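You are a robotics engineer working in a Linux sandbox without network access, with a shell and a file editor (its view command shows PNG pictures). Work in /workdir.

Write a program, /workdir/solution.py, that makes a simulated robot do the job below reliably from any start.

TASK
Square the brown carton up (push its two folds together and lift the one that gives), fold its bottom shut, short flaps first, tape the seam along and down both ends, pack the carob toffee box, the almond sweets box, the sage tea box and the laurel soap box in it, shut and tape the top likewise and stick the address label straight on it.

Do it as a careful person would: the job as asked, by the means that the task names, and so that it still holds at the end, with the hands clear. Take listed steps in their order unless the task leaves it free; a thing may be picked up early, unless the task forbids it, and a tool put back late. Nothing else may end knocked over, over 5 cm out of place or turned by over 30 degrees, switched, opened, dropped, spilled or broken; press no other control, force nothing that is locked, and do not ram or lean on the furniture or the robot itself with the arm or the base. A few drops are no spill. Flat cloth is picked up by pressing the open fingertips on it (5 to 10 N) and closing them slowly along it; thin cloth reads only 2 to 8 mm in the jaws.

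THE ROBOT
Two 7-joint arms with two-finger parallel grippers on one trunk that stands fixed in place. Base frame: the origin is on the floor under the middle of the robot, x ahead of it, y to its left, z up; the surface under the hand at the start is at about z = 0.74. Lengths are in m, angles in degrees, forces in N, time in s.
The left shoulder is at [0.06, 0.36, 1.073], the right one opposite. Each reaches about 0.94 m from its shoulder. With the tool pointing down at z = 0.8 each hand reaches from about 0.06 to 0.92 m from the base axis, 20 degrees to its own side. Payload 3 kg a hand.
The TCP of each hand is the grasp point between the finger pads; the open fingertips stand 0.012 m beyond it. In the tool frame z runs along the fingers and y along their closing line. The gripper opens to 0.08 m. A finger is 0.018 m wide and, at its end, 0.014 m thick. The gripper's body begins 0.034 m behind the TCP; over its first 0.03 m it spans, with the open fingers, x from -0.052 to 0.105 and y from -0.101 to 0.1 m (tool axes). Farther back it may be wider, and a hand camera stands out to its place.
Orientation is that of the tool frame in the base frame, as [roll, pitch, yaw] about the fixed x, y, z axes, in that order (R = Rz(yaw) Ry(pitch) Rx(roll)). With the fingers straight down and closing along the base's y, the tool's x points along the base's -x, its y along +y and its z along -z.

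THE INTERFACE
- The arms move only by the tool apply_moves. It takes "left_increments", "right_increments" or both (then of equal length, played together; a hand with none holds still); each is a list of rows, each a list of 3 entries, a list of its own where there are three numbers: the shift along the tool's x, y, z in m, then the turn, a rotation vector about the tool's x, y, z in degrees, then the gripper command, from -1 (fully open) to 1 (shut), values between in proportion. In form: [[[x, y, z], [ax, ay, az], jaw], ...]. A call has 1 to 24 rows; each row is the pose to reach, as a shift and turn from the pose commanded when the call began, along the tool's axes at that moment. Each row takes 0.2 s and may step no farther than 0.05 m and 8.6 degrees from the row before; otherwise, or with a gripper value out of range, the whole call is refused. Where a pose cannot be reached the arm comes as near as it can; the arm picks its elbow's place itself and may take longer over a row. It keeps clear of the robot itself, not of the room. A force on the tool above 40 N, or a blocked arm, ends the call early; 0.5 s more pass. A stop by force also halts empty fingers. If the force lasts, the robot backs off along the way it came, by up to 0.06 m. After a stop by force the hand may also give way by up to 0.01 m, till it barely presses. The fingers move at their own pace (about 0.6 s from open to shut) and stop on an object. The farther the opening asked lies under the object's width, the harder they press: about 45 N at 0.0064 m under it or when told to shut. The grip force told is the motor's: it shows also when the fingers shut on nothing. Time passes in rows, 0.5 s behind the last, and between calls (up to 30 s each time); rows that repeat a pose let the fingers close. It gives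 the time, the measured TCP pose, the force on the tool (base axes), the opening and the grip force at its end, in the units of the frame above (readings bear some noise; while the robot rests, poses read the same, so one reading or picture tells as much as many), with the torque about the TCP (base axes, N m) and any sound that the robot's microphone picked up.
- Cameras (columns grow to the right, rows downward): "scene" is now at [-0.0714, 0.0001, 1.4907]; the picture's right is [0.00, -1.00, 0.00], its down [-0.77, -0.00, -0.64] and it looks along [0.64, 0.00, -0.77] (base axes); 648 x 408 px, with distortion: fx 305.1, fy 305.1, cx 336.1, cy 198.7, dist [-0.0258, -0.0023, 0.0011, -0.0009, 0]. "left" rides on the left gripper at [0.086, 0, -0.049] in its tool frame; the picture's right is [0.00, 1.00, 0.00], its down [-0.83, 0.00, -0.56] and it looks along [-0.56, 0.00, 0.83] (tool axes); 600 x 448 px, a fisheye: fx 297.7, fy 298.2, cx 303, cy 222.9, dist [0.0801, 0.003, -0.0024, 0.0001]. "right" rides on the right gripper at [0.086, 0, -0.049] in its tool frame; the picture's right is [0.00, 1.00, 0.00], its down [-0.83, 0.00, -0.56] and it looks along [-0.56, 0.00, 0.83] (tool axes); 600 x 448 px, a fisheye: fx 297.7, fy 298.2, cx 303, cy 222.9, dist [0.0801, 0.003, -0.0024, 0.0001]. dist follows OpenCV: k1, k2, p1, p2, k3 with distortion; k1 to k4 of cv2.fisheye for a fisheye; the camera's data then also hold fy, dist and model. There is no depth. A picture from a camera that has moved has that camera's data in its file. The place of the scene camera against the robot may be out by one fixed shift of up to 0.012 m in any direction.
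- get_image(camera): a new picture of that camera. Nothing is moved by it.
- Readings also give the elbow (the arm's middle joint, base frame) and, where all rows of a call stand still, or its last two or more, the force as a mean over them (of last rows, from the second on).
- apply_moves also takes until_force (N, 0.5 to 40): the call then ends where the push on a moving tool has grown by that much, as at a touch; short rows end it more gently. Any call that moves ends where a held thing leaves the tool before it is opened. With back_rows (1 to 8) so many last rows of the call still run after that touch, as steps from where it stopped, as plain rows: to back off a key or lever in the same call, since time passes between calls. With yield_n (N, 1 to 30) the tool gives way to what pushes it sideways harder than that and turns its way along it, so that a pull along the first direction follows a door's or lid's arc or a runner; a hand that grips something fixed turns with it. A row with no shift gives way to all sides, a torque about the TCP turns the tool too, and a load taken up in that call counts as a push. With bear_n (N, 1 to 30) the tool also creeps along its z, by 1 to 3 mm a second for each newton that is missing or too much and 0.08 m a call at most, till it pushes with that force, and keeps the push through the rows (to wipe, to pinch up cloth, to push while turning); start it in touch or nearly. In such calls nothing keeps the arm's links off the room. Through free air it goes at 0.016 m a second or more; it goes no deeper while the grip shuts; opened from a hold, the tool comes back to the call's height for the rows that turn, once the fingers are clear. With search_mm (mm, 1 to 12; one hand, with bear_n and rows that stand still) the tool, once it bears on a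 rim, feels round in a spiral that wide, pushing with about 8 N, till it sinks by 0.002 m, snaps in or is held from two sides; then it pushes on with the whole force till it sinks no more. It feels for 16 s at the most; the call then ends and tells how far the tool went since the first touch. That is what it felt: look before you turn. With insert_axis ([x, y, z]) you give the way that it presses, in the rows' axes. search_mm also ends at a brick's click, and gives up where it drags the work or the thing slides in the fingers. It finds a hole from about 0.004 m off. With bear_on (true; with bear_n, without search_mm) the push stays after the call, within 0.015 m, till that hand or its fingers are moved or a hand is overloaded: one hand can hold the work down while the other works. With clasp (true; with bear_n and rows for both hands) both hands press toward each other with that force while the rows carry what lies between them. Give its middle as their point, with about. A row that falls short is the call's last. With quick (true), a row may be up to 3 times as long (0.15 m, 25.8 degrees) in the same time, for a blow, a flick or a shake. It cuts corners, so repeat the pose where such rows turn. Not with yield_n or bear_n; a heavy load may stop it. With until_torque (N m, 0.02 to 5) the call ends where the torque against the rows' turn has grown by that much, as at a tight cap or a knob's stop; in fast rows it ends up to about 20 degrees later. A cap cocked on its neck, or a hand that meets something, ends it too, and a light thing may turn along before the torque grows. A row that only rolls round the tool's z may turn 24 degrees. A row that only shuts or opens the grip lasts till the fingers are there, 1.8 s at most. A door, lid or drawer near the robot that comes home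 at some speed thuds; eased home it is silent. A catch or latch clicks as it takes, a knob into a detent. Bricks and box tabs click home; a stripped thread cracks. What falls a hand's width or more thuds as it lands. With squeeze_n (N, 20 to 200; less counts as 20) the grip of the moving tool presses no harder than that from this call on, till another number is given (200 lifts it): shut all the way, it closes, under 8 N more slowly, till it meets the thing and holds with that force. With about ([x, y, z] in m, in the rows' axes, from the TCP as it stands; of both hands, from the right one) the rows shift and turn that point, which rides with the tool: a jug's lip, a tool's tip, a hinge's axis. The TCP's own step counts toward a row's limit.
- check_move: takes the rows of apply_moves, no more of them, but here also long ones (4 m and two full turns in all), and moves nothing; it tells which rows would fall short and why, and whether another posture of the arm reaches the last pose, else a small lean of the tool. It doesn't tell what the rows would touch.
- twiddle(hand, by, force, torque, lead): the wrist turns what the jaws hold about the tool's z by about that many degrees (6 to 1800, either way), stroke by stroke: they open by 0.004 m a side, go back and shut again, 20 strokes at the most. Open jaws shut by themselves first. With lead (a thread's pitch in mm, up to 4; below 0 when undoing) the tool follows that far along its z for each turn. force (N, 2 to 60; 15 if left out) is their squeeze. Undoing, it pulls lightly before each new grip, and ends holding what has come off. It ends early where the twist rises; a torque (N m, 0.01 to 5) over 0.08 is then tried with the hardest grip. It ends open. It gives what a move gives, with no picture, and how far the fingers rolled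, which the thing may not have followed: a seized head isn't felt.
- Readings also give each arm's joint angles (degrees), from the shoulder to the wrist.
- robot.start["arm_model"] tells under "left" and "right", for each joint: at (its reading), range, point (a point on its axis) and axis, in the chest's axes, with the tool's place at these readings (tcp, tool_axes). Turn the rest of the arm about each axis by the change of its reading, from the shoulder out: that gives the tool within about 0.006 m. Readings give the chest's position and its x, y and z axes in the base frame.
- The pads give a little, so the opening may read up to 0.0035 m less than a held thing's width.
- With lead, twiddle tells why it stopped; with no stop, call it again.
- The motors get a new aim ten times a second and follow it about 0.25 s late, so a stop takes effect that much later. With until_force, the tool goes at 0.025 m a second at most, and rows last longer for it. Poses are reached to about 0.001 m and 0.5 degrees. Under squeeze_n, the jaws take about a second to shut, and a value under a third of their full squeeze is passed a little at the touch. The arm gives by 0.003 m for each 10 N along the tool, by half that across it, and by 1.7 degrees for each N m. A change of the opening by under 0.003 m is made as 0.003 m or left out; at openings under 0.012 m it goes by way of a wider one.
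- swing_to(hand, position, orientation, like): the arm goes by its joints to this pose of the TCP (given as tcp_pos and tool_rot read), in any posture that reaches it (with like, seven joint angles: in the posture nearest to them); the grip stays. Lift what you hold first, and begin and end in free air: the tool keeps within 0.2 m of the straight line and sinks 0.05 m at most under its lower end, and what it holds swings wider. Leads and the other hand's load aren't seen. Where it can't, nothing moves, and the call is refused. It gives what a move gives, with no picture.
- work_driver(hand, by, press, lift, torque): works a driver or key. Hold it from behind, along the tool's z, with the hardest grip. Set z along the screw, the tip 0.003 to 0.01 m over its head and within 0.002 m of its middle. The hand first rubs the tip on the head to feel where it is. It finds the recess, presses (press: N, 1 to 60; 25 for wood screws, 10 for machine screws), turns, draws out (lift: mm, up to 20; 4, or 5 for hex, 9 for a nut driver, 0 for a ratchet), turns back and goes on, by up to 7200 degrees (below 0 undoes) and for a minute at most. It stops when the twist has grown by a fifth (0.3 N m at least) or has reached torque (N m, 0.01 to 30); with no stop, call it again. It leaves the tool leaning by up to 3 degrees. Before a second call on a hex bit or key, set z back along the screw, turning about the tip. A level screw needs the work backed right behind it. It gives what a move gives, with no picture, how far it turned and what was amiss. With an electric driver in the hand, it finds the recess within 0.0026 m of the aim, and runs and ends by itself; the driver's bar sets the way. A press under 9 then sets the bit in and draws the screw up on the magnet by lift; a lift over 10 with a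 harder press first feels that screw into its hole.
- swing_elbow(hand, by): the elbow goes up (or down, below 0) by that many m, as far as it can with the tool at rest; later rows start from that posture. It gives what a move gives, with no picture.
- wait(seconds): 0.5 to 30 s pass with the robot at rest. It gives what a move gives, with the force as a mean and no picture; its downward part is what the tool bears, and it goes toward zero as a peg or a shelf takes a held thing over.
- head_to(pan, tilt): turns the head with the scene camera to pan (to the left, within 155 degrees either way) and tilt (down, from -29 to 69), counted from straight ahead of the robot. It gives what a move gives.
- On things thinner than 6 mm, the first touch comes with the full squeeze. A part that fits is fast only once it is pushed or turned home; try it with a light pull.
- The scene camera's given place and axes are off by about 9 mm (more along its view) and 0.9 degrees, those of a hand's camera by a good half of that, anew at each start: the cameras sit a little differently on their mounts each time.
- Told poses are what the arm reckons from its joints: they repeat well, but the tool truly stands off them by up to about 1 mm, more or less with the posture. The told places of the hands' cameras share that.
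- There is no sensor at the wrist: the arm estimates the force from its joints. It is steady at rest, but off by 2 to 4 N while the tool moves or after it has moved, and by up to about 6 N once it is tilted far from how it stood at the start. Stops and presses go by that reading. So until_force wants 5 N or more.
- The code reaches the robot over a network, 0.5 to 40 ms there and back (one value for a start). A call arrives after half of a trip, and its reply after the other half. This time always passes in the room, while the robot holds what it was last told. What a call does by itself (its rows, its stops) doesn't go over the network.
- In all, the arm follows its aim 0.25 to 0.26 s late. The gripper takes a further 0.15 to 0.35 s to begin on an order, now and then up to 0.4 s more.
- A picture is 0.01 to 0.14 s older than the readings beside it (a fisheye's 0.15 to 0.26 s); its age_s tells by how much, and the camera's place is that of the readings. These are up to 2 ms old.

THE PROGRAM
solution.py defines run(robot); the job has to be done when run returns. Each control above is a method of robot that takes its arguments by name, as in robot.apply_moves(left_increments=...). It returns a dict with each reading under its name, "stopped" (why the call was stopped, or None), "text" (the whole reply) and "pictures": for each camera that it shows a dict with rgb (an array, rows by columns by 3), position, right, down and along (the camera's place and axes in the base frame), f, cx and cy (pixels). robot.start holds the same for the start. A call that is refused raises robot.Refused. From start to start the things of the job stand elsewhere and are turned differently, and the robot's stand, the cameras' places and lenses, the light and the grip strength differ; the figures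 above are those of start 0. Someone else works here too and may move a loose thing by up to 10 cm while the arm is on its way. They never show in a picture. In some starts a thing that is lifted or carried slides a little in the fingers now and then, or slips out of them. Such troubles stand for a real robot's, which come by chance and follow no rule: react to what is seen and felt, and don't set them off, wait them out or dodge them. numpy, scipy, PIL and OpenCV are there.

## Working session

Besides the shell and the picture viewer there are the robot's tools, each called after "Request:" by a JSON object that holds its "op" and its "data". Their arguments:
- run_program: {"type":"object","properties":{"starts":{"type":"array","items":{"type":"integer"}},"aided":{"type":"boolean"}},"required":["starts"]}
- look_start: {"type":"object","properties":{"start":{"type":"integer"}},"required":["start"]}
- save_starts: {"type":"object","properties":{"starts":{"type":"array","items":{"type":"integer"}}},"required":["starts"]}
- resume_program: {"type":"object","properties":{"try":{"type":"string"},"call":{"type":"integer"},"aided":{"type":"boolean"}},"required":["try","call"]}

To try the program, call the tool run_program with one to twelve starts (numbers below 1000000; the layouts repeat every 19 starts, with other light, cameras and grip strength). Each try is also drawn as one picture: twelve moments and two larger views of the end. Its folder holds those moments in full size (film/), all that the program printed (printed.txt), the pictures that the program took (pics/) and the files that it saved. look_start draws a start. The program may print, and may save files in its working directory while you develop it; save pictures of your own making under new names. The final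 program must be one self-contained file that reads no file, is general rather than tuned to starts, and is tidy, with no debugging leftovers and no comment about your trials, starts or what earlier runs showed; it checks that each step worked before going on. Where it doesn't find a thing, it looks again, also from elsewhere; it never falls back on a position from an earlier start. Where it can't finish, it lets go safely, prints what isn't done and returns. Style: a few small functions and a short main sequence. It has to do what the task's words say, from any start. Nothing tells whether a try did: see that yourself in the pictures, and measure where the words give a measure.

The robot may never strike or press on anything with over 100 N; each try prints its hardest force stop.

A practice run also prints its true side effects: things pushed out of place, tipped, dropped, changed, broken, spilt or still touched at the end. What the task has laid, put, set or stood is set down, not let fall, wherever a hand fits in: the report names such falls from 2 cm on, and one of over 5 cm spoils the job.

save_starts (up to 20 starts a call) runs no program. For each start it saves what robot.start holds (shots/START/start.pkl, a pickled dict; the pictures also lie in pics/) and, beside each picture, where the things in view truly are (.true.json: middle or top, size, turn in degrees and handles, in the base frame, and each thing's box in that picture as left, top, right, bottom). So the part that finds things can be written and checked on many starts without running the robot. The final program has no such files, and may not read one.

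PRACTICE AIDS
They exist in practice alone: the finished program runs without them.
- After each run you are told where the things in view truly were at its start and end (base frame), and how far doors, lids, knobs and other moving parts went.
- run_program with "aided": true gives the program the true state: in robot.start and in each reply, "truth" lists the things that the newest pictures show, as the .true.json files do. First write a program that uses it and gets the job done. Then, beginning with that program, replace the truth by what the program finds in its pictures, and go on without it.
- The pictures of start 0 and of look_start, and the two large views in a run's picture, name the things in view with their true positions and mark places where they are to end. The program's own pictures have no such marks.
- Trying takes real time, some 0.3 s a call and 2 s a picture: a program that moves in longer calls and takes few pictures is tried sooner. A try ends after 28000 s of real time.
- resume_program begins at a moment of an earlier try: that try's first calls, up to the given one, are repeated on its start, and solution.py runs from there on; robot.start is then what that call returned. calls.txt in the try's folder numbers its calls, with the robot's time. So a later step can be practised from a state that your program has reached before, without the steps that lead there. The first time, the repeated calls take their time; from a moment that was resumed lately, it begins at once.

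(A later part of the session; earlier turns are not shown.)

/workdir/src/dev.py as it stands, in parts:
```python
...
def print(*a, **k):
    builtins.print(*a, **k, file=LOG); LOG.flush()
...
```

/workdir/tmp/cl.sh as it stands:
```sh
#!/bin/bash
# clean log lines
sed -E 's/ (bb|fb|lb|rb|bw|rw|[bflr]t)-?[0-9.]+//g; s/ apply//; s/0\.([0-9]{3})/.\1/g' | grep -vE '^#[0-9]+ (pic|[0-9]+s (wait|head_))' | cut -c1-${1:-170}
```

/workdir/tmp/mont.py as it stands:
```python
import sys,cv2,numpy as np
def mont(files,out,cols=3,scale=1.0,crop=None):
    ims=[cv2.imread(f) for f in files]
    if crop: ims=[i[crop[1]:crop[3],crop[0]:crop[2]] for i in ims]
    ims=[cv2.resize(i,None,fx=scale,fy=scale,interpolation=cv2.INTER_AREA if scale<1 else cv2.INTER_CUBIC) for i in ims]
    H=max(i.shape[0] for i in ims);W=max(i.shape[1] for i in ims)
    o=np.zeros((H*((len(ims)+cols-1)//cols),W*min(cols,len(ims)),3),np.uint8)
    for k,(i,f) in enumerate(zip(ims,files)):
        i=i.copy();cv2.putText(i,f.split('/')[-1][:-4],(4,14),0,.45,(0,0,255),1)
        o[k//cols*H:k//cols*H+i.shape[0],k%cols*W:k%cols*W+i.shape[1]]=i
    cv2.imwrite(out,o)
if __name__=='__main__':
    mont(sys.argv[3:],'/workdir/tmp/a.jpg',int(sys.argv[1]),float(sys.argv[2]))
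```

```bash
cd /workdir && ls runs/094_start69/pics/*.png | tail -16; python3 - <<'E'
import json,glob
for f in sorted(glob.glob('runs/094_start69/pics/*.json'))[-14:]:
    d=json.load(open(f)); print(f[-16:],[round(x,3) for x in d['position']])
E
sed -n 50,70p runs/094_start69/calls.txt; grep -n "STEP 2" -A70 runs/095_start69/log.txt | cut -c1-170
```

```text
runs/094_start69/pics/027_left.png
runs/094_start69/pics/034_right.png
runs/094_start69/pics/037_right.png
runs/094_start69/pics/041_right.png
runs/094_start69/pics/044_right.png
runs/094_start69/pics/048_right.png
runs/094_start69/pics/057_scene.png
runs/094_start69/pics/065_left.png
runs/094_start69/pics/084_left.png
runs/094_start69/pics/088_left.png
runs/094_start69/pics/101_scene.png
runs/094_start69/pics/104_left.png
runs/094_start69/pics/122_scene.png
runs/094_start69/pics/125_left.png
runs/094_start69/pics/139_scene.png
runs/094_start69/pics/142_left.png
s/037_right.json [0.48, 0.031, 0.99]
s/041_right.json [0.565, 0.031, 1.109]
s/044_right.json [0.608, 0.106, 0.989]
s/048_right.json [0.522, 0.02, 1.05]
s/057_scene.json [-0.074, -0.008, 1.488]
cs/065_left.json [0.313, 0.146, 0.915]
cs/084_left.json [0.545, 0.241, 0.949]
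cs/088_left.json [0.409, 0.044, 0.912]
s/101_scene.json [-0.074, -0.008, 1.488]
cs/104_left.json [0.408, 0.046, 0.911]
s/122_scene.json [-0.074, -0.008, 1.488]
cs/125_left.json [0.374, 0.36, 0.912]
s/139_scene.json [-0.074, -0.008, 1.488]
cs/142_left.json [0.373, 0.36, 0.912]
50 65.9 s wait
51 72.4 s wait
52 84.2 s apply_moves
53 85.3 s wait
54 85.3 s get_image
55 86.9 s apply_moves
56 88.0 s apply_moves
57 90.7 s apply_moves
58 92.9 s apply_moves
59 94.4 s apply_moves
60 96.3 s apply_moves
61 101.2 s apply_moves
62 102.2 s wait
63 104.3 s apply_moves
64 107.0 s apply_moves
65 108.2 s apply_moves
66 109.7 s apply_moves
67 110.8 s apply_moves
68 111.8 s wait
69 111.9 s get_image
70 118.2 s apply_moves
83:STEP 2 lay_out call 50 t 63.9
84-  choose_opening (0.460,-0.160,-85) 3s
85-  route (0.588,-0.191,-70) (0.460,-0.160,-85) 1s
86-#51 76s wait L[0.480 0.461 1.160] F[1.0 -1.4 -1.9] w80 R[0.481 -0.460 1.160] F[-0.4 0.2 -0.3] w0 bb0.0
87-#52 81s apply L[0.390 0.110 0.866] F[0.8 -1.8 -1.4] w80 bb0.0 fb0.0 ft0.0 lb0.0 lt0.0 lw2.0
88-#53 82s wait L[0.390 0.110 0.866] F[0.7 -2.0 -1.4] w80 R[0.480 -0.460 1.160] F[-0.3 -0.2 -0.7] w0 bb0.0 fb0.0 ft0.0 lb0.0 lt0.0 lw2.0
89-  ready 0 / 3 3.61 l0r0 1s
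90-#54 pic left bb0.0 fb0.0 ft0.0 lb0.0 lt0.0 lw2.0
91-  note almond (0.390,0.109,156) err[-0 1] 0.1
92-#55 83s apply L[0.389 0.108 0.866] F[0.9 -2.3 -1.9] w80 bb0.0 fb0.0 ft0.0 lb0.0 lt0.0 lw2.0
93-#56 84s apply L[0.390 0.109 0.827] F[1.6 -2.1 -2.1] w80 bb0.0 fb0.0 ft0.0 lb0.0 lt0.0 lw2.0
94-#57 87s apply L[0.390 0.109 0.777] F[-0.5 -2.4 -0.9] w80 bb0.0 fb0.0 ft0.0 lb0.0 lt0.0 lw2.0
95-#58 89s apply L[0.390 0.109 0.777] F[-0.7 -2.2 -1.0] w51 bb0.0 fb0.0 ft0.0 lb0.0 lt0.0 lw2.0
96-#59 90s apply L[0.389 0.109 0.817] F[-0.5 -1.2 -5.0] w51 bb0.0 fb0.0 ft0.0 lb0.0 lt0.0 lw2.0
97-#60 92s apply L[0.389 0.109 0.970] F[0.5 -1.7 -2.0] w51 bb0.0 fb0.0 ft0.0 lb0.0 lt0.0 lw2.0
98-#61 97s apply L[0.460 0.240 0.971] F[0.0 -1.8 -2.5] w51 bb0.0
99-#62 98s wait L[0.460 0.240 0.971] F[0.3 -1.4 -2.5] w51 R[0.480 -0.460 1.160] F[-0.9 -0.8 -1.4] w0 bb0.0
100-  ready 0 / 2 3.63 l0r0 0s
101-#63 100s apply L[0.459 0.240 0.816] F[-0.6 -0.9 -2.3] w51 bb0.0 lb0.0 lt0.0 lw2.0
102-#64 103s apply L[0.459 0.240 0.776] F[-2.3 -3.4 -1.5] w51 bb0.0 lb0.0 lt0.0 lw2.0 stopped in row 11 (left hand): the force on the tool changed by as much as was asked
103-#65 104s apply L[0.459 0.240 0.776] F[-1.9 -3.4 -1.6] w78 bb0.0 lb0.0 lt0.0 lw2.0
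104-#66 106s apply L[0.458 0.241 0.827] F[-1.1 -2.3 -1.4] w78 bb0.0 lb0.0 lt0.0 lw2.0
105-#67 107s apply L[0.459 0.240 0.900] F[0.1 1.3 -1.2] w78 bb0.0 lw2.0
106-#68 108s wait L[0.459 0.240 0.900] F[-0.2 1.2 -1.0] w78 R[0.480 -0.460 1.160] F[-1.8 -0.8 -0.4] w0 bb0.0 lw2.0
107-#69 pic left bb0.0 lw2.0
108-  note almond (0.459,0.239,-180) err[-1 -1] 0.1
109-#70 114s apply L[0.487 0.010 0.864] F[1.4 -0.8 -3.3] w78 bb0.0 bt0.0 bw178.0 fb0.0 ft0.0 lb0.0 lt0.0 lw2.0
110-#71 115s wait L[0.487 0.011 0.864] F[1.5 -0.8 -3.8] w78 R[0.480 -0.460 1.160] F[-1.8 -1.0 -0.4] w0 bb0.0 bt0.0 bw178.0 fb0.0 ft0.0 lb0.0 lt0.0 lw2.0
111-  ready 0 / 1 3.63 l0r0 0s
112-#72 pic left bb0.0 bt0.0 bw178.0 fb0.0 ft0.0 lb0.0 lt0.0 lw2.0
113-  note carob  (0.486,0.012,158) err[0 1] -0.8
114-#73 116s apply L[0.486 0.012 0.863] F[2.4 -2.0 -3.6] w78 bb0.0 bt0.0 bw178.0 fb0.0 ft0.0 lb0.0 lt0.0 lw2.0
115-#74 118s apply L[0.486 0.011 0.823] F[1.1 -2.2 -1.3] w78 bb0.0 bt0.0 bw178.0 fb0.0 ft0.0 lb0.0 lt0.0 lw2.0
116-#75 121s apply L[0.486 0.011 0.772] F[0.6 -1.5 -0.9] w78 bb0.0 bt0.0 bw178.0 fb0.0 ft0.0 lb0.0 lt0.0 lw2.0
117-#76 123s apply L[0.486 0.011 0.772] F[0.1 -1.9 -1.0] w49 bb0.0 bt0.0 bw178.0 fb0.0 ft0.0 lb0.0 lt0.0 lw2.0
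118-#77 124s apply L[0.486 0.012 0.813] F[1.6 -2.0 -2.4] w49 bb0.0 bt0.0 bw178.0 fb0.0 ft0.0 lb0.0 lt0.0 lw2.0
119-#78 126s apply L[0.486 0.012 0.970] F[-0.9 -2.5 -1.8] w49 bb0.0 bt0.0 bw178.0 fb0.0 ft0.0 lb0.0 lt0.0 lw2.0
120-#79 129s apply L[0.459 0.360 0.969] F[1.3 -2.5 -3.4] w49 bb0.0
121-#80 130s wait L[0.459 0.359 0.969] F[1.4 -2.5 -3.5] w49 R[0.480 -0.460 1.161] F[1.2 -0.8 -1.3] w0 bb0.0
122-  ready 1 / 2 3.61 l0r0 0s
123-#81 132s apply L[0.461 0.361 0.812] F[-1.3 -2.3 -2.1] w49 bb0.0
124-#82 135s apply L[0.461 0.361 0.773] F[-0.2 -1.3 -0.8] w49 bb0.0 stopped in row 11 (left hand): the force on the tool changed by as much as was asked; the commanded po
125-#83 136s apply L[0.461 0.361 0.773] F[-0.4 -1.3 -1.0] w78 bb0.0
126-#84 138s apply L[0.461 0.360 0.822] F[0.5 -1.7 -0.2] w78 bb0.0
127-#85 139s apply L[0.461 0.361 0.900] F[1.3 -2.5 -2.4] w78 bb0.0
128-#86 140s wait L[0.461 0.361 0.900] F[1.3 -2.6 -2.0] w78 R[0.480 -0.460 1.161] F[0.5 -2.5 -2.2] w0 bb0.0
129-#87 pic left bb0.0
130-  note carob  (0.461,0.361,-180) err[-0 1] 0.2
131-#88 143s apply R[0.480 -0.460 1.160] F[0.5 -2.5 -2.2] w30 bb0.0
132-#89 146s swing R[0.656 -0.331 1.137] F[-0.4 1.4 0.2] w30 bb0.0 bt0.0 bw178.0 fb0.0 ft0.0 lt0.0 lw2.0
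133-#90 147s apply R[0.657 -0.331 0.919] F[-0.8 0.3 -1.1] w30 bb0.0 bt0.0 bw178.0 fb0.0 ft0.0 lb0.0 lt0.0 lw2.0
134-  enter right True dq [ 1 -1 -1  0  1  0 -1] [ -64   27   80   97  -22   80 -104]
135-#91 151s apply L[0.570 -0.194 0.921] F[0.5 -1.0 0.0] w30 bb0.0 bt0.0 bw178.0 fb0.0 ft0.0 lb0.0 lt0.0 lw2.0
136-#92 152s wait L[0.569 -0.194 0.920] F[0.9 -1.7 0.0] w30 R[0.657 -0.331 0.919] F[-0.7 0.2 -1.2] w30 bb0.0 bt0.0 bw178.0 fb0.0 ft0.0 lb0.0 lt0.0 lw2.0
137-  ready 1 / 3 3.14 r2l0 1s
138-#93 pic left bb0.0 bt0.0 bw178.0 fb0.0 ft0.0 lb0.0 lt0.0 lw2.0
139-#94 pic right bb0.0 bt0.0 bw178.0 fb0.0 ft0.0 lb0.0 lt0.0 lw2.0
140-#95 pic scene bb0.0 bt0.0 bw178.0 fb0.0 ft0.0 lb0.0 lt0.0 lw2.0
141-  look lying (0.588,-0.189,-70) [1] sh1.00 err[-0 -1] yaw0.4 tilt0  0s
142-#96 153s apply L[0.571 -0.191 0.919] F[-0.1 -0.6 0.7] w30 R[0.657 -0.328 0.919] F[-2.1 -0.6 -1.4] w30 bb0.0 bt0.0 bw178.0 fb0.0 ft0.0 lb0.0 lt0.0 lw2.0
143-#97 156s apply L[0.571 -0.191 0.789] F[1.0 -0.5 -1.9] w30 R[0.657 -0.328 0.789] F[-0.4 -1.6 -0.5] w30 bb0.0 bt0.0 bw178.0 fb0.0 ft0.0 lb0.0 lt0.0 lw2.0
144-#98 158s apply L[0.571 -0.191 0.763] F[-1.8 -1.6 7.5] w30 R[0.657 -0.328 0.765] F[-4.7 -0.9 13.1] w30 bb0.0 bt0.0 bw178.0 fb0.0 ft0.0 lb0.0 lt0.0 lw2.0
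145-#99 161s apply L[0.445 -0.158 0.763] F[4.5 -2.3 5.0] w30 R[0.494 -0.312 0.765] F[5.6 0.6 11.1] w29 bb0.0 bt0.0 bw178.0 fb0.0 ft0.0 lb0.1 lt0.0 lw2.0
146-#100 162s apply L[0.443 -0.157 0.789] F[-1.7 1.1 -2.2] w30 R[0.491 -0.313 0.789] F[1.3 -1.9 -0.8] w30 bb0.0 bt0.0 bw178.0 fb0.0 ft0.0 lb0.1 lt0.0 lw2.0
147-#101 164s apply L[0.442 -0.158 0.918] F[1.8 0.6 -0.8] w30 R[0.491 -0.312 0.919] F[-0.6 1.8 0.1] w30 bb0.0 bt0.0 bw178.0 fb0.0 ft0.0 lb0.1 lt0.0 lw2.0
148-#102 165s wait L[0.442 -0.158 0.919] F[2.2 0.7 -1.1] w30 R[0.492 -0.312 0.919] F[-0.5 1.6 -0.1] w30 bb0.0 bt0.0 bw178.0 fb0.0 ft0.0 lb0.1 lt0.0 lw2.0
149-#103 pic left bb0.0 bt0.0 bw178.0 fb0.0 ft0.0 lb0.1 lt0.0 lw2.0
150-#104 pic right bb0.0 bt0.0 bw178.0 fb0.0 ft0.0 lb0.1 lt0.0 lw2.0
151-#105 pic scene bb0.0 bt0.0 bw178.0 fb0.0 ft0.0 lb0.1 lt0.0 lw2.0
152-  look lying (0.462,-0.161,-84) [1] sh1.00 err[0 -2] yaw0.2 tilt0  1s
153-#106 169s apply L[0.441 -0.155 1.028] F[0.9 0.7 -1.1] w30 bb0.0 bt0.0 bw178.0 fb0.0 ft0.0 lb0.1 lt0.0 lw2.0
```

```bash
cd /workdir && for f in runs/0[6-9]*/log.txt; do grep -H "left the tool" $f | grep -v FAILED | sed -E 's/^runs\/([0-9a-z_]+)\/log.txt:(#[0-9]+ [0-9]+s) apply (.*w[0-9]+) .*(stopped in row [0-9]+).*/\1 \2 \3 \4/' | cut -c1-150; done | head -90; cat runs/094_start69/printed.txt; python3 tmp/mont.py 4 0.6 runs/094_start69/pics/{088,104,125,142}_left.png
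```

```text
060_start10 #277 470s R[0.298 -0.327 0.979] F[-2.0 0.2 0.1] w0 stopped in row 9
runs/060_start10/log.txt:END 280 in tape Failed('a move was stopped (stopped in row 9 (right hand): the held thing left the tool; the commanded pose i
064_start3 #369 578s R[0.411 -0.571 0.903] F[-0.7 -0.6 -0.4] w0 stopped in row 5
runs/064_start3/log.txt:END 372 in tape Failed('a move was stopped (stopped in row 5 (right hand): the held thing left the tool; the commanded pose is
064_start8 #59 112s L[0.360 0.062 0.899] F[-0.4 1.6 -0.9] w29 stopped in row 4
runs/064_start8/log.txt:a move was stopped (stopped in row 4 (left hand): the held thing left the tool; the commanded pose is now the measured one); t
064_start8 #288 463s R[0.494 -0.548 1.005] F[0.7 0.0 -0.8] w0 stopped in row 9
runs/064_start8/log.txt:a move was stopped (stopped in row 9 (right hand): the held thing left the tool; the commanded pose is now the measured one); 
runs/065_start8/log.txt:Failed('a move was stopped (stopped in row 3 (right hand): the held thing left the tool; the commanded pose is now the measure
067_start10 #95 164s L[0.501 0.068 0.955] F[-0.1 1.0 -0.5] w30 stopped in row 7
runs/067_start10/log.txt:a move was stopped (stopped in row 7 (left hand): the held thing left the tool; the commanded pose is now the measured one)
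067_start10 #121 208s L[0.461 0.400 0.823] F[1.7 1.2 -1.3] w43 stopped in row 8
runs/067_start10/log.txt:a move was stopped (stopped in row 8 (left hand): the held thing left the tool; the commanded pose is now the measured one)
075_start18 #311 534s R[0.536 -0.515 1.213] F[0.5 -1.0 0.5] w0 stopped in row 9
runs/075_start18/log.txt:a move was stopped (stopped in row 9 (right hand): the held thing left the tool; the commanded pose is now the measured one)
075_start3 #552 918s R[0.477 -0.237 1.214] F[1.9 -1.2 -0.8] w0 stopped in row 20
runs/075_start3/log.txt:a move was stopped (stopped in row 20 (right hand): the held thing left the tool; the commanded pose is now the measured one)
075_start9 #80 149s L[0.560 0.440 0.899] F[0.6 -1.2 0.4] w39 stopped in row 4
runs/075_start9/log.txt:a move was stopped (stopped in row 4 (left hand): the held thing left the tool; the commanded pose is now the measured one)
076_start17 #253 855s R[0.495 -0.655 0.907] F[-0.4 0.6 0.7] w0 stopped in row 6
runs/076_start17/log.txt:a move was stopped (stopped in row 6 (right hand): the held thing left the tool; the commanded pose is now the measured one)
079_start18 #84 583s R[0.528 -0.591 0.836] F[-2.3 0.9 -0.7] w0 stopped in row 11
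runs/079_start18/log.txt:a move was stopped (stopped in row 11 (right hand): the held thing left the tool; the commanded pose is now the measured one)
080_start11 #423 720s R[0.330 0.078 0.970] F[0.0 -0.4 1.7] w34 stopped in row 4
runs/080_start11/log.txt:a move was stopped (stopped in row 4 (right hand): the held thing left the tool; the commanded pose is now the measured one)
080_start11 #500 856s R[0.427 -0.226 0.969] F[1.8 0.3 2.0] w40 stopped in row 20
runs/080_start11/log.txt:a move was stopped (stopped in row 20 (right hand): the held thing left the tool; the commanded pose is now the measured one)
080_start11 #533 910s R[0.410 0.171 1.002] F[0.9 -0.3 1.2] w30 stopped in row 4
080_start11 #605 1026s R[0.421 -0.542 0.872] F[0.3 -0.2 1.9] w0 stopped in row 5
runs/080_start11/log.txt:a move was stopped (stopped in row 5 (right hand): the held thing left the tool; the commanded pose is now the measured one)
080_start17 #325 544s R[0.395 -0.512 1.081] F[-0.7 1.3 -1.8] w0 stopped in row 12
runs/080_start17/log.txt:a move was stopped (stopped in row 12 (right hand): the held thing left the tool; the commanded pose is now the measured one)
080_start18 #77 148s L[0.565 -0.044 0.919] F[-0.3 -0.2 0.5] w29 stopped in row 4
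runs/080_start18/log.txt:a move was stopped (stopped in row 4 (left hand): the held thing left the tool; the commanded pose is now the measured one)
080_start3 #80 158s L[0.481 0.339 0.972] F[-0.9 -1.8 -0.8] w41 stopped in row 11
runs/080_start3/log.txt:a move was stopped (stopped in row 11 (left hand): the held thing left the tool; the commanded pose is now the measured one)
080_start6 #466 799s R[0.601 0.099 0.970] F[0.4 0.9 1.0] w45 stopped in row 7
runs/080_start6/log.txt:a move was stopped (stopped in row 7 (right hand): the held thing left the tool; the commanded pose is now the measured one)
080_start9 #59 114s L[0.374 0.103 0.922] F[-0.9 -0.8 0.6] w45 stopped in row 5
runs/080_start9/log.txt:a move was stopped (stopped in row 5 (left hand): the held thing left the tool; the commanded pose is now the measured one)
081_start19 #451 707s L[0.497 0.014 0.970] F[0.2 1.3 -1.0] w2 stopped in row 8
runs/081_start19/log.txt:a move was stopped (stopped in row 8 (left hand): the held thing left the tool; the commanded pose is now the measured one)
081_start19 #476 747s R[0.519 0.058 0.970] F[0.2 -0.9 0.6] w40 stopped in row 7
runs/081_start19/log.txt:a move was stopped (stopped in row 7 (right hand): the held thing left the tool; the commanded pose is now the measured one)
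081_start19 #498 784s L[0.516 0.063 0.811] F[1.5 1.0 -1.4] w40 stopped in row 5
runs/081_start19/log.txt:a move was stopped (stopped in row 5 (left hand): the held thing left the tool; the commanded pose is now the measured one)
081_start24 #607 962s L[0.518 0.400 1.137] F[0.6 2.0 1.5] w70 stopped in row 1
runs/081_start24/log.txt:a move was stopped (stopped in row 1 (right hand): the held thing left the tool; the commanded pose is now the measured one)
081_start26 #79 127s L[0.470 0.003 0.905] F[0.6 0.0 -0.4] w44 stopped in row 5
runs/081_start26/log.txt:a move was stopped (stopped in row 5 (left hand): the held thing left the tool; the commanded pose is now the measured one)
081_start3 #438 701s L[0.471 0.264 0.970] F[-2.0 -0.3 -1.6] w20 stopped in row 3
runs/081_start3/log.txt:a move was stopped (stopped in row 3 (left hand): the held thing left the tool; the commanded pose is now the measured one)
081_start36 #270 419s R[0.497 -0.652 0.814] F[-2.1 0.1 1.1] w0 stopped in row 5
runs/081_start36/log.txt:a move was stopped (stopped in row 5 (right hand): the held thing left the tool; the commanded pose is now the measured one)
085_start38 #403 627s L[0.397 0.173 0.945] F[0.6 0.4 0.5] w38 stopped in row 6
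runs/085_start38/log.txt:a move was stopped (stopped in row 6 (left hand): the held thing left the tool; the commanded pose is now the measured one)
085_start38 #447 699s L[0.595 0.100 0.970] F[-0.1 0.4 -0.1] w30 stopped in row 4
runs/085_start38/log.txt:a move was stopped (stopped in row 4 (left hand): the held thing left the tool; the commanded pose is now the measured one)
085_start42 #449 701s R[0.582 -0.080 0.970] F[0.7 -1.3 -1.1] w23 stopped in row 5
runs/085_start42/log.txt:a move was stopped (stopped in row 5 (right hand): the held thing left the tool; the commanded pose is now the measured one)
085_start46 #405 620s L[0.559 0.262 0.970] F[-1.2 1.4 0.5] w39 stopped in row 7
runs/085_start46/log.txt:a move was stopped (stopped in row 7 (left hand): the held thing left the tool; the commanded pose is now the measured one)
085_start47 #434 665s L[0.458 0.380 0.813] F[-0.9 -0.6 -0.7] w36 stopped in row 5
runs/085_start47/log.txt:a move was stopped (stopped in row 5 (left hand): the held thing left the tool; the commanded pose is now the measured one)
085_start47 #458 702s L[0.445 0.177 1.136] F[0.0 -1.1 1.5] w31 stopped in row 13
runs/085_start47/log.txt:a move was stopped (stopped in row 13 (left hand): the held thing left the tool; the commanded pose is now the measured one)
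085_start47 #480 734s L[0.439 0.192 0.806] F[-1.5 0.1 0.4] w41 stopped in row 5
runs/085_start47/log.txt:a move was stopped (stopped in row 5 (left hand): the held thing left the tool; the commanded pose is now the measured one)
085_start48 #585 920s R[0.454 -0.532 0.811] F[2.4 -1.8 1.5] w0 stopped in row 12
runs/085_start48/log.txt:a move was stopped (stopped in row 12 (right hand): the held thing left the tool; the commanded pose is now the measured one)
085_start48 #586 921s L[0.512 -0.139 0.968] F[2.7 0.6 1.4] w70 stopped in row 2
087_start50 #425 652s L[0.459 0.239 0.817] F[-0.5 -1.4 0.9] w42 stopped in row 5
runs/087_start50/log.txt:a move was stopped (stopped in row 5 (left hand): the held thing left the tool; the commanded pose is now the measured one)
087_start50 #461 710s L[0.545 0.128 0.971] F[0.8 -2.3 0.5] w42 stopped in row 6
runs/087_start50/log.txt:a move was stopped (stopped in row 6 (left hand): the held thing left the tool; the commanded pose is now the measured one)
087_start51 #59 93s L[0.331 0.019 0.806] F[1.5 0.1 -0.4] w0 stopped in row 5
runs/087_start51/log.txt:a move was stopped (stopped in row 5 (left hand): the held thing left the tool; the commanded pose is now the measured one)
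087_start51 #307 488s R[0.530 -0.560 0.813] F[0.0 0.5 -0.1] w0 stopped in row 5
runs/087_start51/log.txt:a move was stopped (stopped in row 5 (right hand): the held thing left the tool; the commanded pose is now the measured one)
087_start55 #433 670s L[0.314 0.080 0.895] F[1.2 0.1 0.1] w36 stopped in row 4
runs/087_start55/log.txt:a move was stopped (stopped in row 4 (left hand): the held thing left the tool; the commanded pose is now the measured one)
087_start60 #623 967s R[0.423 -0.580 0.970] F[0.9 1.8 0.1] w0 stopped in row 21
runs/087_start60/log.txt:a move was stopped (stopped in row 21 (right hand): the held thing left the tool; the commanded pose is now the measured one)
092_start60 #82 958s R[0.421 -0.576 0.973] F[0.5 0.1 -0.9] w0 stopped in row 20
runs/092_start60/log.txt:a move was stopped (stopped in row 20 (right hand): the held thing left the tool; the commanded pose is now the measured one)
095_start67 #63 100s L[0.461 0.300 0.820] F[0.8 1.7 0.4] w42 stopped in row 7
runs/095_start67/log.txt:a move was stopped (stopped in row 7 (left hand): the held thing left the tool; the commanded pose is now the measured one)
a move was stopped (stopped in row 5 (left hand): the held thing left the tool; the commanded pose is now the measured one)
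a move was stopped (stopped in row 5 (left hand): the held thing left the tool; the commanded pose is now the measured one)
a move was stopped (stopped in row 5 (left hand): the held thing left the tool; the commanded pose is now the measured one)
a move was stopped (stopped in row 5 (left hand): the held thing left the tool; the commanded pose is now the measured one)
Not done: lay out, square up, splay, fold short flaps, fold long flaps, tape, return gun, turn over, splay, pack, recentre, fold short flaps, fold long flaps, tape, stow gun, stick label, inspect label
```

View /workdir/tmp/a.jpg

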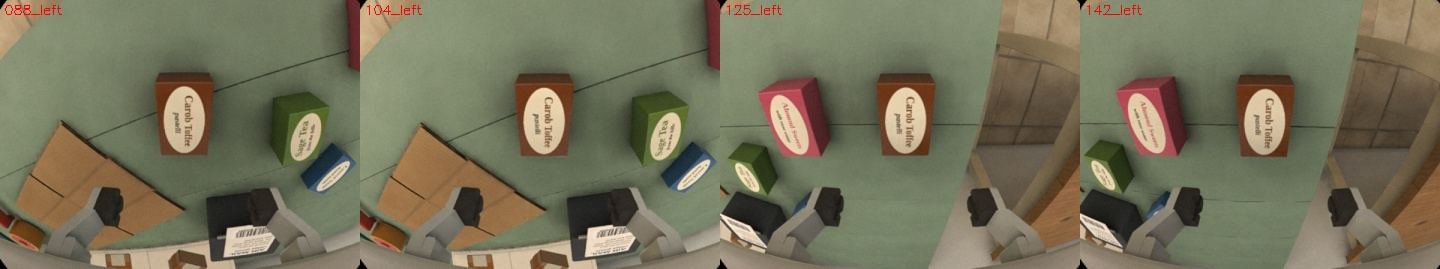

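```bash
cd /workdir && grep -n "^def nudging" -A9 runs/087_start54/solution.py; grep -n "^def choose_nudge" -A16 runs/087_start54/solution.py; grep -n "^def nudge_box" -A28 runs/087_start54/solution.py; sed -n 1,37p src/strokes.py; grep -n "^BOXES\|^HAND_BALLS\|^WRIST_BALLS" -A3 src/*.py; grep -n "at 90 N\|at 8[0-9] N" -B7 -A3 runs/087_start54/log.txt | sh tmp/cl.sh 170
```

```text
458:def nudging(hand, B, shift, yaw):
459-    """Fingertips press on a box and slide it."""
460-    held = tool_at(B[:3, 3] - 0.002 * Z, aim(-Z, turn(Z, yaw)[:, 0]))
461-    return (way(hand, FAST, hovering(held, 0.09), jaw=0.012) + way(hand, SLOW, hovering(held, 0.007)) + way(hand, 0.0007, held)
462-            + way(hand, SLOW, shifted(held, shift)) + way(hand, EASY, shifted(held, shift + 0.09 * Z)))
463-
464-
465-def lifting(hand, T, height):
466-    return way(hand, 0.01, hovering(T, 0.04)) + way(hand, BRISK, hovering(T, height - T[2, 3]))
467-
1240:def choose_nudge(arms, table, name, B):
1241-    """The shift that frees a box that stands too near something, and the turns of the hand that fit in there."""
1242-    others = blocks_without(arms, name)
1243-    body = crust([[(CORNERS[:, [0, 2, 1]] - [0.5, 0.5, 1]) * BOXES[name]]])
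1244-
1245-    def worth(shift):
1246-        passing = min(float(clearance(moved(body, shifted(B, share * shift)), others)) for share in (0.3, 0.6, 1))
1247-        return min(0.02, grip_room(others, shifted(B, shift))) + min(0.01, passing) + min(0.06, inside(table, B[:3, 3] + shift)) - 0.05 * np.linalg.norm(shift)
1248-
1249-    shift = max((r * turn(Z, a)[:, 0] for r in (0.03, 0.05, 0.08) for a in range(0, 360, 20)), key=worth)
1250-    return shift, sorted(range(0, 360, 20), key=lambda yaw: -clearance(swept(nudging("left", B, shift, yaw)), others))[:4]
1251-
1252-
1253-def choose_aside(arms, table, C, B):
1254-    """Where the open carton leaves the hand room to take a box that has fallen next to it."""
1255-    (place, half), others = arms.blocks["carton"][0], blocks_without(arms, "carton")
1256-    body = crust([panels(pose(ON_BOTTOM * Z), 90, lower=90)])


FAST, BRISK, EASY, SLOW, CREEP = 0.04, 0.025, 0.015, 0.008, 0.004


def way(hand, pace, *poses, jaw=None, wary=False):
    """Steps of one hand; the pace is in m a row, and wary steps end at a touch."""
    return [{hand: T, "pace": pace, "jaws": {} if jaw is None else {hand: jaw}, "wary": wary} for T in poses]


def both(stroke, *given):
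    """Steps of a stroke that the two hands make together."""
    return joined(*(stroke(hand, *given) for hand in HANDS))


def joined(one, other):
    return [{**a, **b, "jaws": {**a["jaws"], **b["jaws"]}} for a, b in zip(one, other)]


def leaning(C, point, out, tilt, edge=0):
    """Fingertips at a point of a frame, the wrist leaning toward the camera's side."""
    R = aim(-Z * np.cos(np.radians(tilt)) - out * np.sin(np.radians(tilt)), out)
    return C @ tool_at(point, R, (edge, 0, TIP))


def hovering(T, high):
    return shifted(T, high * Z)


def grasping(hand, T, jaw):
    return way(hand, FAST, hovering(T, 0.09), jaw=jaw) + way(hand, EASY, hovering(T, 0.05)) + way(hand, 0.005, T, wary=True) + way(hand, CREEP, T, jaw=0)


def box_grips(B):
    return [B @ pose(0.001 * Z, aim(-Z, sign * X)) for sign in (1, -1)]


src/reach.py:20:HAND_BALLS = np.array([[0, y, -0.058, 0.03] for y in (-0.072, -0.025, 0.025, 0.072)]
src/reach.py-21-                      + [[0, -0.072, -0.085, 0.03], [0, 0.072, -0.085, 0.03], [0, -0.07, -0.13, 0.028],
src/reach.py-22-                         [-0.032, 0, -0.061, 0.025], [0.094, 0, -0.064, 0.023], [0, -0.03, -0.008, 0.02], [0, 0.03, -0.008, 0.02]])
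src/reach.py:23:WRIST_BALLS = np.array([[0, 0, -0.24, 0.052], [0, 0, -0.185, 0.05], [0, 0, -0.13, 0.047]])
src/reach.py-24-ROOM = [(pose([0.6, 0, TABLE - 0.1]), np.array([0.4, 1.0, 0.1])), (pose([-0.15, 0, 1.0]), np.array([0.1, 0.15, 0.6]))]
src/reach.py-25-
src/reach.py-26-
--
src/sight.py:3:BOXES = {"carob toffee box": (0.08, 0.05, 0.032), "almond sweets box": (0.08, 0.052, 0.036),
src/sight.py-4-         "sage tea box": (0.07, 0.048, 0.04), "laurel soap box": (0.075, 0.05, 0.03)}
src/sight.py-5-LABEL_HEIGHT, GUN_HEIGHT = 0.815, 0.769
src/sight.py-6-GRID = np.stack(np.meshgrid(np.arange(0.1, 1.2, 0.005), np.arange(-1.0, 0.8, 0.005), [TABLE], indexing="ij"), -1)[:, :, 0]
577-  enter left True dq [ 2  2 -1  0 -1  2  2] [ -98   67  135  143  -41   95 -103]
578-#424 640s wait L[.374 .274 .876] F[-0.9 0.2 0.8] w12 R[.520 -.400 1.137] F[-0.9 0.3 1.1] w62 lw87.4
579-  ready 2 / 8 3.05 l2r0 1s
580-#425 pic left lw87.4
581-  note almond (.374,.274,120) err[3 -1] -0.3
582-#426 641s L[.373 .275 .876] F[-0.8 -0.6 1.0] w12 lw87.4
583-#427 644s L[.373 .274 .793] F[0.0 -0.4 4.3] w12
584:#428 648s L[.372 .274 .788] F[-0.3 0.1 0.8] w12 stopped in row 11 (left hand): the force on the tool passed its limit at 90 N (the readings are from after the stop); 
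585:  FAILED a move was stopped (stopped in row 11 (left hand): the force on the tool passed its limit at 90 N (the readings are from after the stop); the commande insist
586:a move was stopped (stopped in row 11 (left hand): the force on the tool passed its limit at 90 N (the readings are from after the stop); the commanded pose is now th
587:#429 649s L[.372 .274 .788] F[1.7 0.7 1.1] w30 stopped in row 3 (left hand): the force on the tool passed its limit at 87 N (the readings are from after the stop); th
588-#430 649s R[.520 -.400 1.137] F[-1.2 0.0 1.3] w62 stopped in row 1 (left hand): the force on the tool passed its limit at 40 N (the readings are from after the stop);
589-#431 650s wait L[.372 .274 .788] F[0.7 -0.4 1.0] w30 R[.520 -.400 1.137] F[-1.3 -0.5 1.3] w62
590-#432 654s L[.520 .401 1.137] F[-0.2 -0.6 0.7] w30 lw87.4
```

```bash
cd /workdir && sed -n '/^#9[0-9] /,$p' runs/095_start66/log.txt | sh tmp/cl.sh 190 | head -90
```

```text
#90 151s L[.481 .509 1.138] F[0.8 -0.7 -0.2] w78 
#91 152s R[.480 -.510 1.160] F[1.6 0.1 1.2] w0 
  WITHDRAW ['-0.98 l0r0', '-1.32 l0r0', '-1.57 l0r0', '3.63 l0r0', '-104.90 l0r0', '-101.98 r2l0'] [0.83, 0.86, 0.9]
#92 154s L[.481 .510 1.138] F[0.9 -0.3 0.4] w78 
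#93 160s swing L[.371 .251 1.137] F[1.3 -0.2 1.1] w78 
#94 163s L[.345 .261 .867] F[0.9 -1.1 0.8] w78 lw2.0
  enter left True dq [ 1  1  0  0 -1  1  1] [-96  65 136 143 -39  93 -15]
  ready 0 / 2 3.09 l2r0 0s
  note almond (.345,.260,108) err[-1 -1] 0.3
  NOT POISED ['-11.72 l0r0']
#97 169s L[.345 .260 .867] F[1.3 -0.1 0.4] w78 lw2.0
  ready 1 / 2 3.15 l0r0 0s
  note almond (.346,.262,108) err[0 1] 0.4
  NOT POISED ['-9.77 l0r0']
#100 172s L[.371 .251 1.137] F[1.8 -0.9 -0.7] w78 
#101 173s R[.480 -.510 1.160] F[-0.1 -1.3 0.6] w0 
  WITHDRAW ['-9.77 l0r0'] [0.83, 0.86, 0.9]
#102 176s L[.346 .262 .867] F[0.6 -1.0 1.7] w78 lw2.0
  ready 1 / 2 3.34 l0r0 0s
  note almond (.346,.262,108) err[0 1] 0.4
  NOT POISED ['-26.27 l0r0']
#105 180s L[.372 .254 1.137] F[1.5 -0.5 -0.1] w78 
#106 181s R[.500 -.410 1.180] F[1.0 -2.1 1.1] w0 
  WITHDRAW ['-26.27 l0r0'] [0.83, 0.86, 0.9]
#107 184s L[.346 .263 .867] F[1.4 -0.6 0.8] w78 lw2.0
  ready 1 / 2 3.33 l0r0 0s
  note almond (.346,.262,108) err[0 1] 0.4
  NOT POISED ['-23.20 l0r0']
  FAILED the hands do not get to the almond sweets box insist:1471 park_box:1543 take_box:1528 at_thing:1426 approach:1419 ['-23.20 l0r0'] [0.76, 0.83, 0.86, 0.9]
the hands do not get to the almond sweets box
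#110 188s L[.346 .262 .978] F[1.7 -0.3 -0.5] w78 lw2.0
#111 190s R[.500 -.410 1.180] F[0.0 -0.7 0.9] w30 lw2.0
#113 192s L[.373 .253 1.137] F[-0.1 0.4 -0.2] w78 
#114 194s R[.480 -.510 1.180] F[0.0 -1.7 1.0] w30 
  WITHDRAW ['-23.20 l0r0'] [0.83, 0.86, 0.9]
  LET GO done
#115 197s L[.427 .382 1.136] F[0.2 -1.1 0.8] w78 
#116 199s R[.481 -.510 1.180] F[0.1 0.1 0.9] w30 
  WITHDRAW ['-23.20 l0r0', '-1.89 l0r0', '-1.65 l0r0', '-1.70 l0r0', '3.35 l2r0', '-104.26 l0r0', '-102.24 r2l0'] [0.83, 0.86, 0.9]
#117 203s L[.352 .260 .925] F[0.5 -0.6 1.1] w78 lw2.0 left hand out of reach, approached as far as the arm can: row 11 (row 11: the arm would meet the robot's body; short by .019 m an
  FAILED a move was stopped (fell short) approach:1415 ready:364 <genexpr>:364 enter:389 play:313 ['3.35 l2r0', '-100.12 r2l0', '3.12 l2r0', '3.16 l1r0'] [0.76, 0.83, 0.86, 0.9]
a move was stopped (fell short)
#118 206s L[.352 .260 1.035] F[1.7 0.0 0.2] w78
#119 207s R[.481 -.510 1.180] F[0.6 -0.8 0.6] w30
#121 210s L[.427 .382 1.136] F[1.1 -0.7 0.3] w78 
#122 211s R[.479 -.510 1.180] F[-0.3 -1.9 0.1] w30 
  WITHDRAW ['-1.70 l0r0', '3.35 l2r0', '-104.26 l0r0', '-102.24 r2l0', '3.35 l2r0', '-100.12 r2l0', '3.12 l2r0', '3.16 l1r0'] [0.83, 0.86, 0.9]
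  LET GO done
#123 213s L[.427 .381 1.136] F[1.3 -0.7 -0.1] w78 
#124 214s R[.479 -.510 1.180] F[-0.4 -1.9 0.1] w30 
  WITHDRAW ['3.12 l2r0', '3.16 l1r0', '-0.67 l0r0', '-0.95 l0r0', '-1.05 l0r0', '3.34 l2r0', '-104.26 l0r0', '-102.24 r2l0'] [0.83, 0.86, 0.9]
#125 217s L[.353 .259 .933] F[0.7 0.0 0.6] w78 lw2.0 left hand out of reach, approached as far as the arm can: row 11 (row 11: the arm would meet the robot's body; short by .028 m an
  FAILED a move was stopped (fell short) approach:1415 ready:364 <genexpr>:364 enter:389 play:313 ['3.35 l2r0', '-100.12 r2l0', '3.12 l2r0', '3.14 l1r0'] [0.76, 0.83, 0.86, 0.9]
a move was stopped (fell short)
#126 220s L[.352 .260 1.043] F[0.6 -1.2 -1.0] w78
#127 221s R[.480 -.510 1.180] F[0.9 0.3 0.2] w30
#129 224s L[.427 .382 1.136] F[1.4 -1.9 0.5] w78 
#130 225s R[.480 -.510 1.180] F[-1.7 1.9 2.9] w30 
  WITHDRAW ['-1.05 l0r0', '3.34 l2r0', '-104.26 l0r0', '-102.24 r2l0', '3.35 l2r0', '-100.12 r2l0', '3.12 l2r0', '3.14 l1r0'] [0.83, 0.86, 0.9]
  LET GO done
#131 227s L[.426 .382 1.137] F[2.1 -1.3 0.7] w78 
#132 228s R[.480 -.510 1.180] F[-1.7 2.0 2.9] w30 
  WITHDRAW ['3.12 l2r0', '3.14 l1r0', '-0.67 l0r0', '-0.96 l0r0', '-1.06 l0r0', '3.34 l2r0', '-104.26 l0r0', '-102.24 r2l0'] [0.83, 0.86, 0.9]
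#133 232s L[.352 .260 .924] F[1.0 -1.2 -0.5] w78 lw2.0 left hand out of reach, approached as far as the arm can: row 11 (row 11: the arm would meet the robot's body; short by .018 m an
  FAILED a move was stopped (fell short) approach:1415 ready:364 <genexpr>:364 enter:389 play:313 ['3.35 l2r0', '-100.12 r2l0', '3.12 l2r0', '3.17 l1r0'] [0.76, 0.83, 0.86, 0.9]
a move was stopped (fell short)
run:1970 insist:1471 lay_out:1594 work:1558 clear_boxes:1553 insist:1474
['-1.06 l0r0', '3.34 l2r0', '-104.26 l0r0', '-102.24 r2l0', '3.35 l2r0', '-100.12 r2l0', '3.12 l2r0', '3.17 l1r0'] [0.76, 0.83, 0.86, 0.9]
END 136 in lay_out GivenUp()
```

View /workdir/runs/094_start71/film.png

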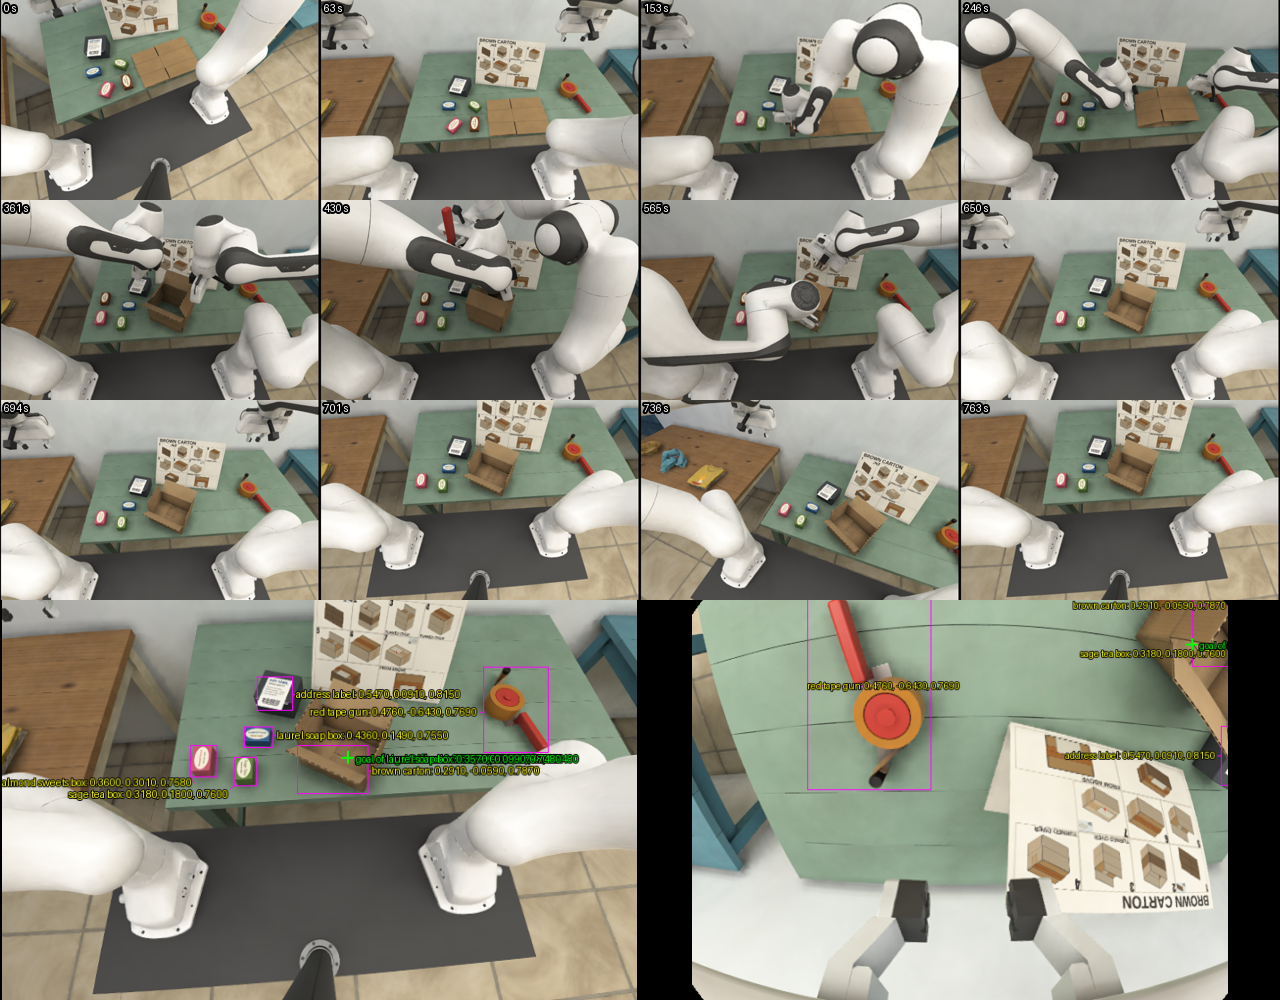

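```bash
cd /workdir && awk '$2>545 && $2<700' runs/094_start71/calls.txt | awk '{printf "%s:%s:%s ", $1,$2,substr($4,1,3)} END {print ""}'; ls runs/094_start71/film; python3 - <<'E'
import json,glob
fs=sorted(glob.glob('runs/094_start71/pics/*.json'),key=lambda f:int(f.split('/')[-1].split('_')[0]))
ns=[(l.split()[0],l.split()[1]) for l in open('runs/094_start71/calls.txt') if 'get_image' in l]
for f,n in list(zip(fs[3:],ns)):
    if 540<float(n[1])<680:
        d=json.load(open(f)); print(n,f.split('/')[-1],[round(x,3) for x in d['position']])
E
```

```text
350:547.8:app 351:553.1:app 352:554.4:app 353:555.4:wai 354:555.5:get 355:555.5:get 356:555.6:get 357:558.9:app 358:560.8:swi 359:562.1:app 360:563.6:app 361:564.6:wai 362:564.7:get 363:564.8:get 364:564.8:get 365:566.8:app 366:568.1:app 367:569.8:app 368:570.5:app 369:574.6:app 370:580.0:app 371:581.2:app 372:583.2:app 373:584.2:wai 374:584.2:get 375:584.3:get 376:584.4:get 377:586.7:app 378:588.4:swi 379:589.9:app 380:591.0:app 381:592.1:wai 382:592.1:get 383:592.2:get 384:592.2:get 385:593.4:app 386:598.9:app 387:599.9:wai 388:599.9:get 389:600.0:get 390:600.1:get 391:605.4:app 392:609.5:app 393:614.8:app 394:615.9:wai 395:615.9:get 396:616.7:app 397:617.8:app 398:620.6:app 399:622.6:app 400:625.5:app 401:627.8:app 402:628.8:wai 403:632.9:app 404:633.8:app 405:639.5:app 406:640.5:wai 407:640.5:get 408:640.5:get 409:644.2:app 410:648.5:app 411:649.5:wai 412:649.5:get 413:650.9:hea 414:651.9:wai 415:651.9:get 416:653.6:hea 417:654.6:wai 418:654.6:get 419:656.0:hea 420:657.0:wai 421:657.0:get 422:660.2:app 423:661.2:wai 424:661.2:get 425:663.9:app 426:665.0:wai 427:665.0:get 428:667.9:app 429:668.9:wai 430:668.9:get 431:672.0:app 432:673.0:wai 433:673.1:get 434:675.0:app 435:676.8:app 436:677.9:wai 437:680.4:app 438:681.3:app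 439:685.6:app 440:686.6:wai 441:686.6:get 442:687.8:hea 443:688.9:wai 444:688.9:get 445:690.0:app 446:692.5:app 447:693.5:wai 448:693.5:get 449:694.9:hea 450:695.9:wai 451:695.9:get 452:697.6:hea 453:698.6:wai 454:698.6:get 
00_0s.png
01_63s.png
02_153s.png
03_246s.png
04_361s.png
05_430s.png
06_565s.png
07_650s.png
08_694s.png
09_701s.png
10_736s.png
11_763s.png
('354', '555.5') 389_left.json [0.156, 0.049, 1.018]
('355', '555.5') 390_right.json [0.587, -0.207, 1.019]
('356', '555.6') 391_scene.json [-0.074, -0.008, 1.488]
('362', '564.7') 397_left.json [0.146, 0.05, 1.02]
('363', '564.8') 398_right.json [0.586, -0.204, 1.021]
('364', '564.8') 399_scene.json [-0.074, -0.008, 1.488]
('374', '584.2') 409_left.json [0.165, 0.062, 1.017]
('375', '584.3') 410_right.json [0.595, -0.195, 1.018]
('376', '584.4') 411_scene.json [-0.074, -0.008, 1.488]
('382', '592.1') 417_left.json [0.237, -0.022, 1.002]
('383', '592.2') 418_right.json [0.491, -0.172, 0.987]
('384', '592.2') 419_scene.json [-0.074, -0.008, 1.488]
('388', '599.9') 423_left.json [0.173, 0.02, 1.0]
('389', '600.0') 424_right.json [0.547, -0.208, 1.002]
('390', '600.1') 425_scene.json [-0.074, -0.008, 1.488]
('395', '615.9') 430_left.json [0.413, 0.302, 0.911]
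('407', '640.5') 443_left.json [0.411, 0.299, 0.912]
('408', '640.5') 444_scene.json [-0.074, -0.008, 1.488]
('412', '649.5') 448_scene.json [-0.074, -0.008, 1.488]
('415', '651.9') 451_scene.json [-0.077, 0.032, 1.491]
('418', '654.6') 454_scene.json [-0.084, -0.046, 1.491]
('421', '657.0') 457_scene.json [-0.093, -0.006, 1.47]
('424', '661.2') 460_left.json [0.333, 0.152, 1.148]
('427', '665.0') 463_left.json [0.532, 0.199, 1.149]
('430', '668.9') 466_right.json [0.365, -0.199, 1.148]
('433', '673.1') 469_right.json [0.363, -0.497, 1.15]
```

```bash
cd /workdir && python3 tmp/mont.py 3 0.8 runs/094_start71/pics/{425_scene,430_left,443_left,444_scene,448_scene,460_left}.png
```

```text
(no output)
```

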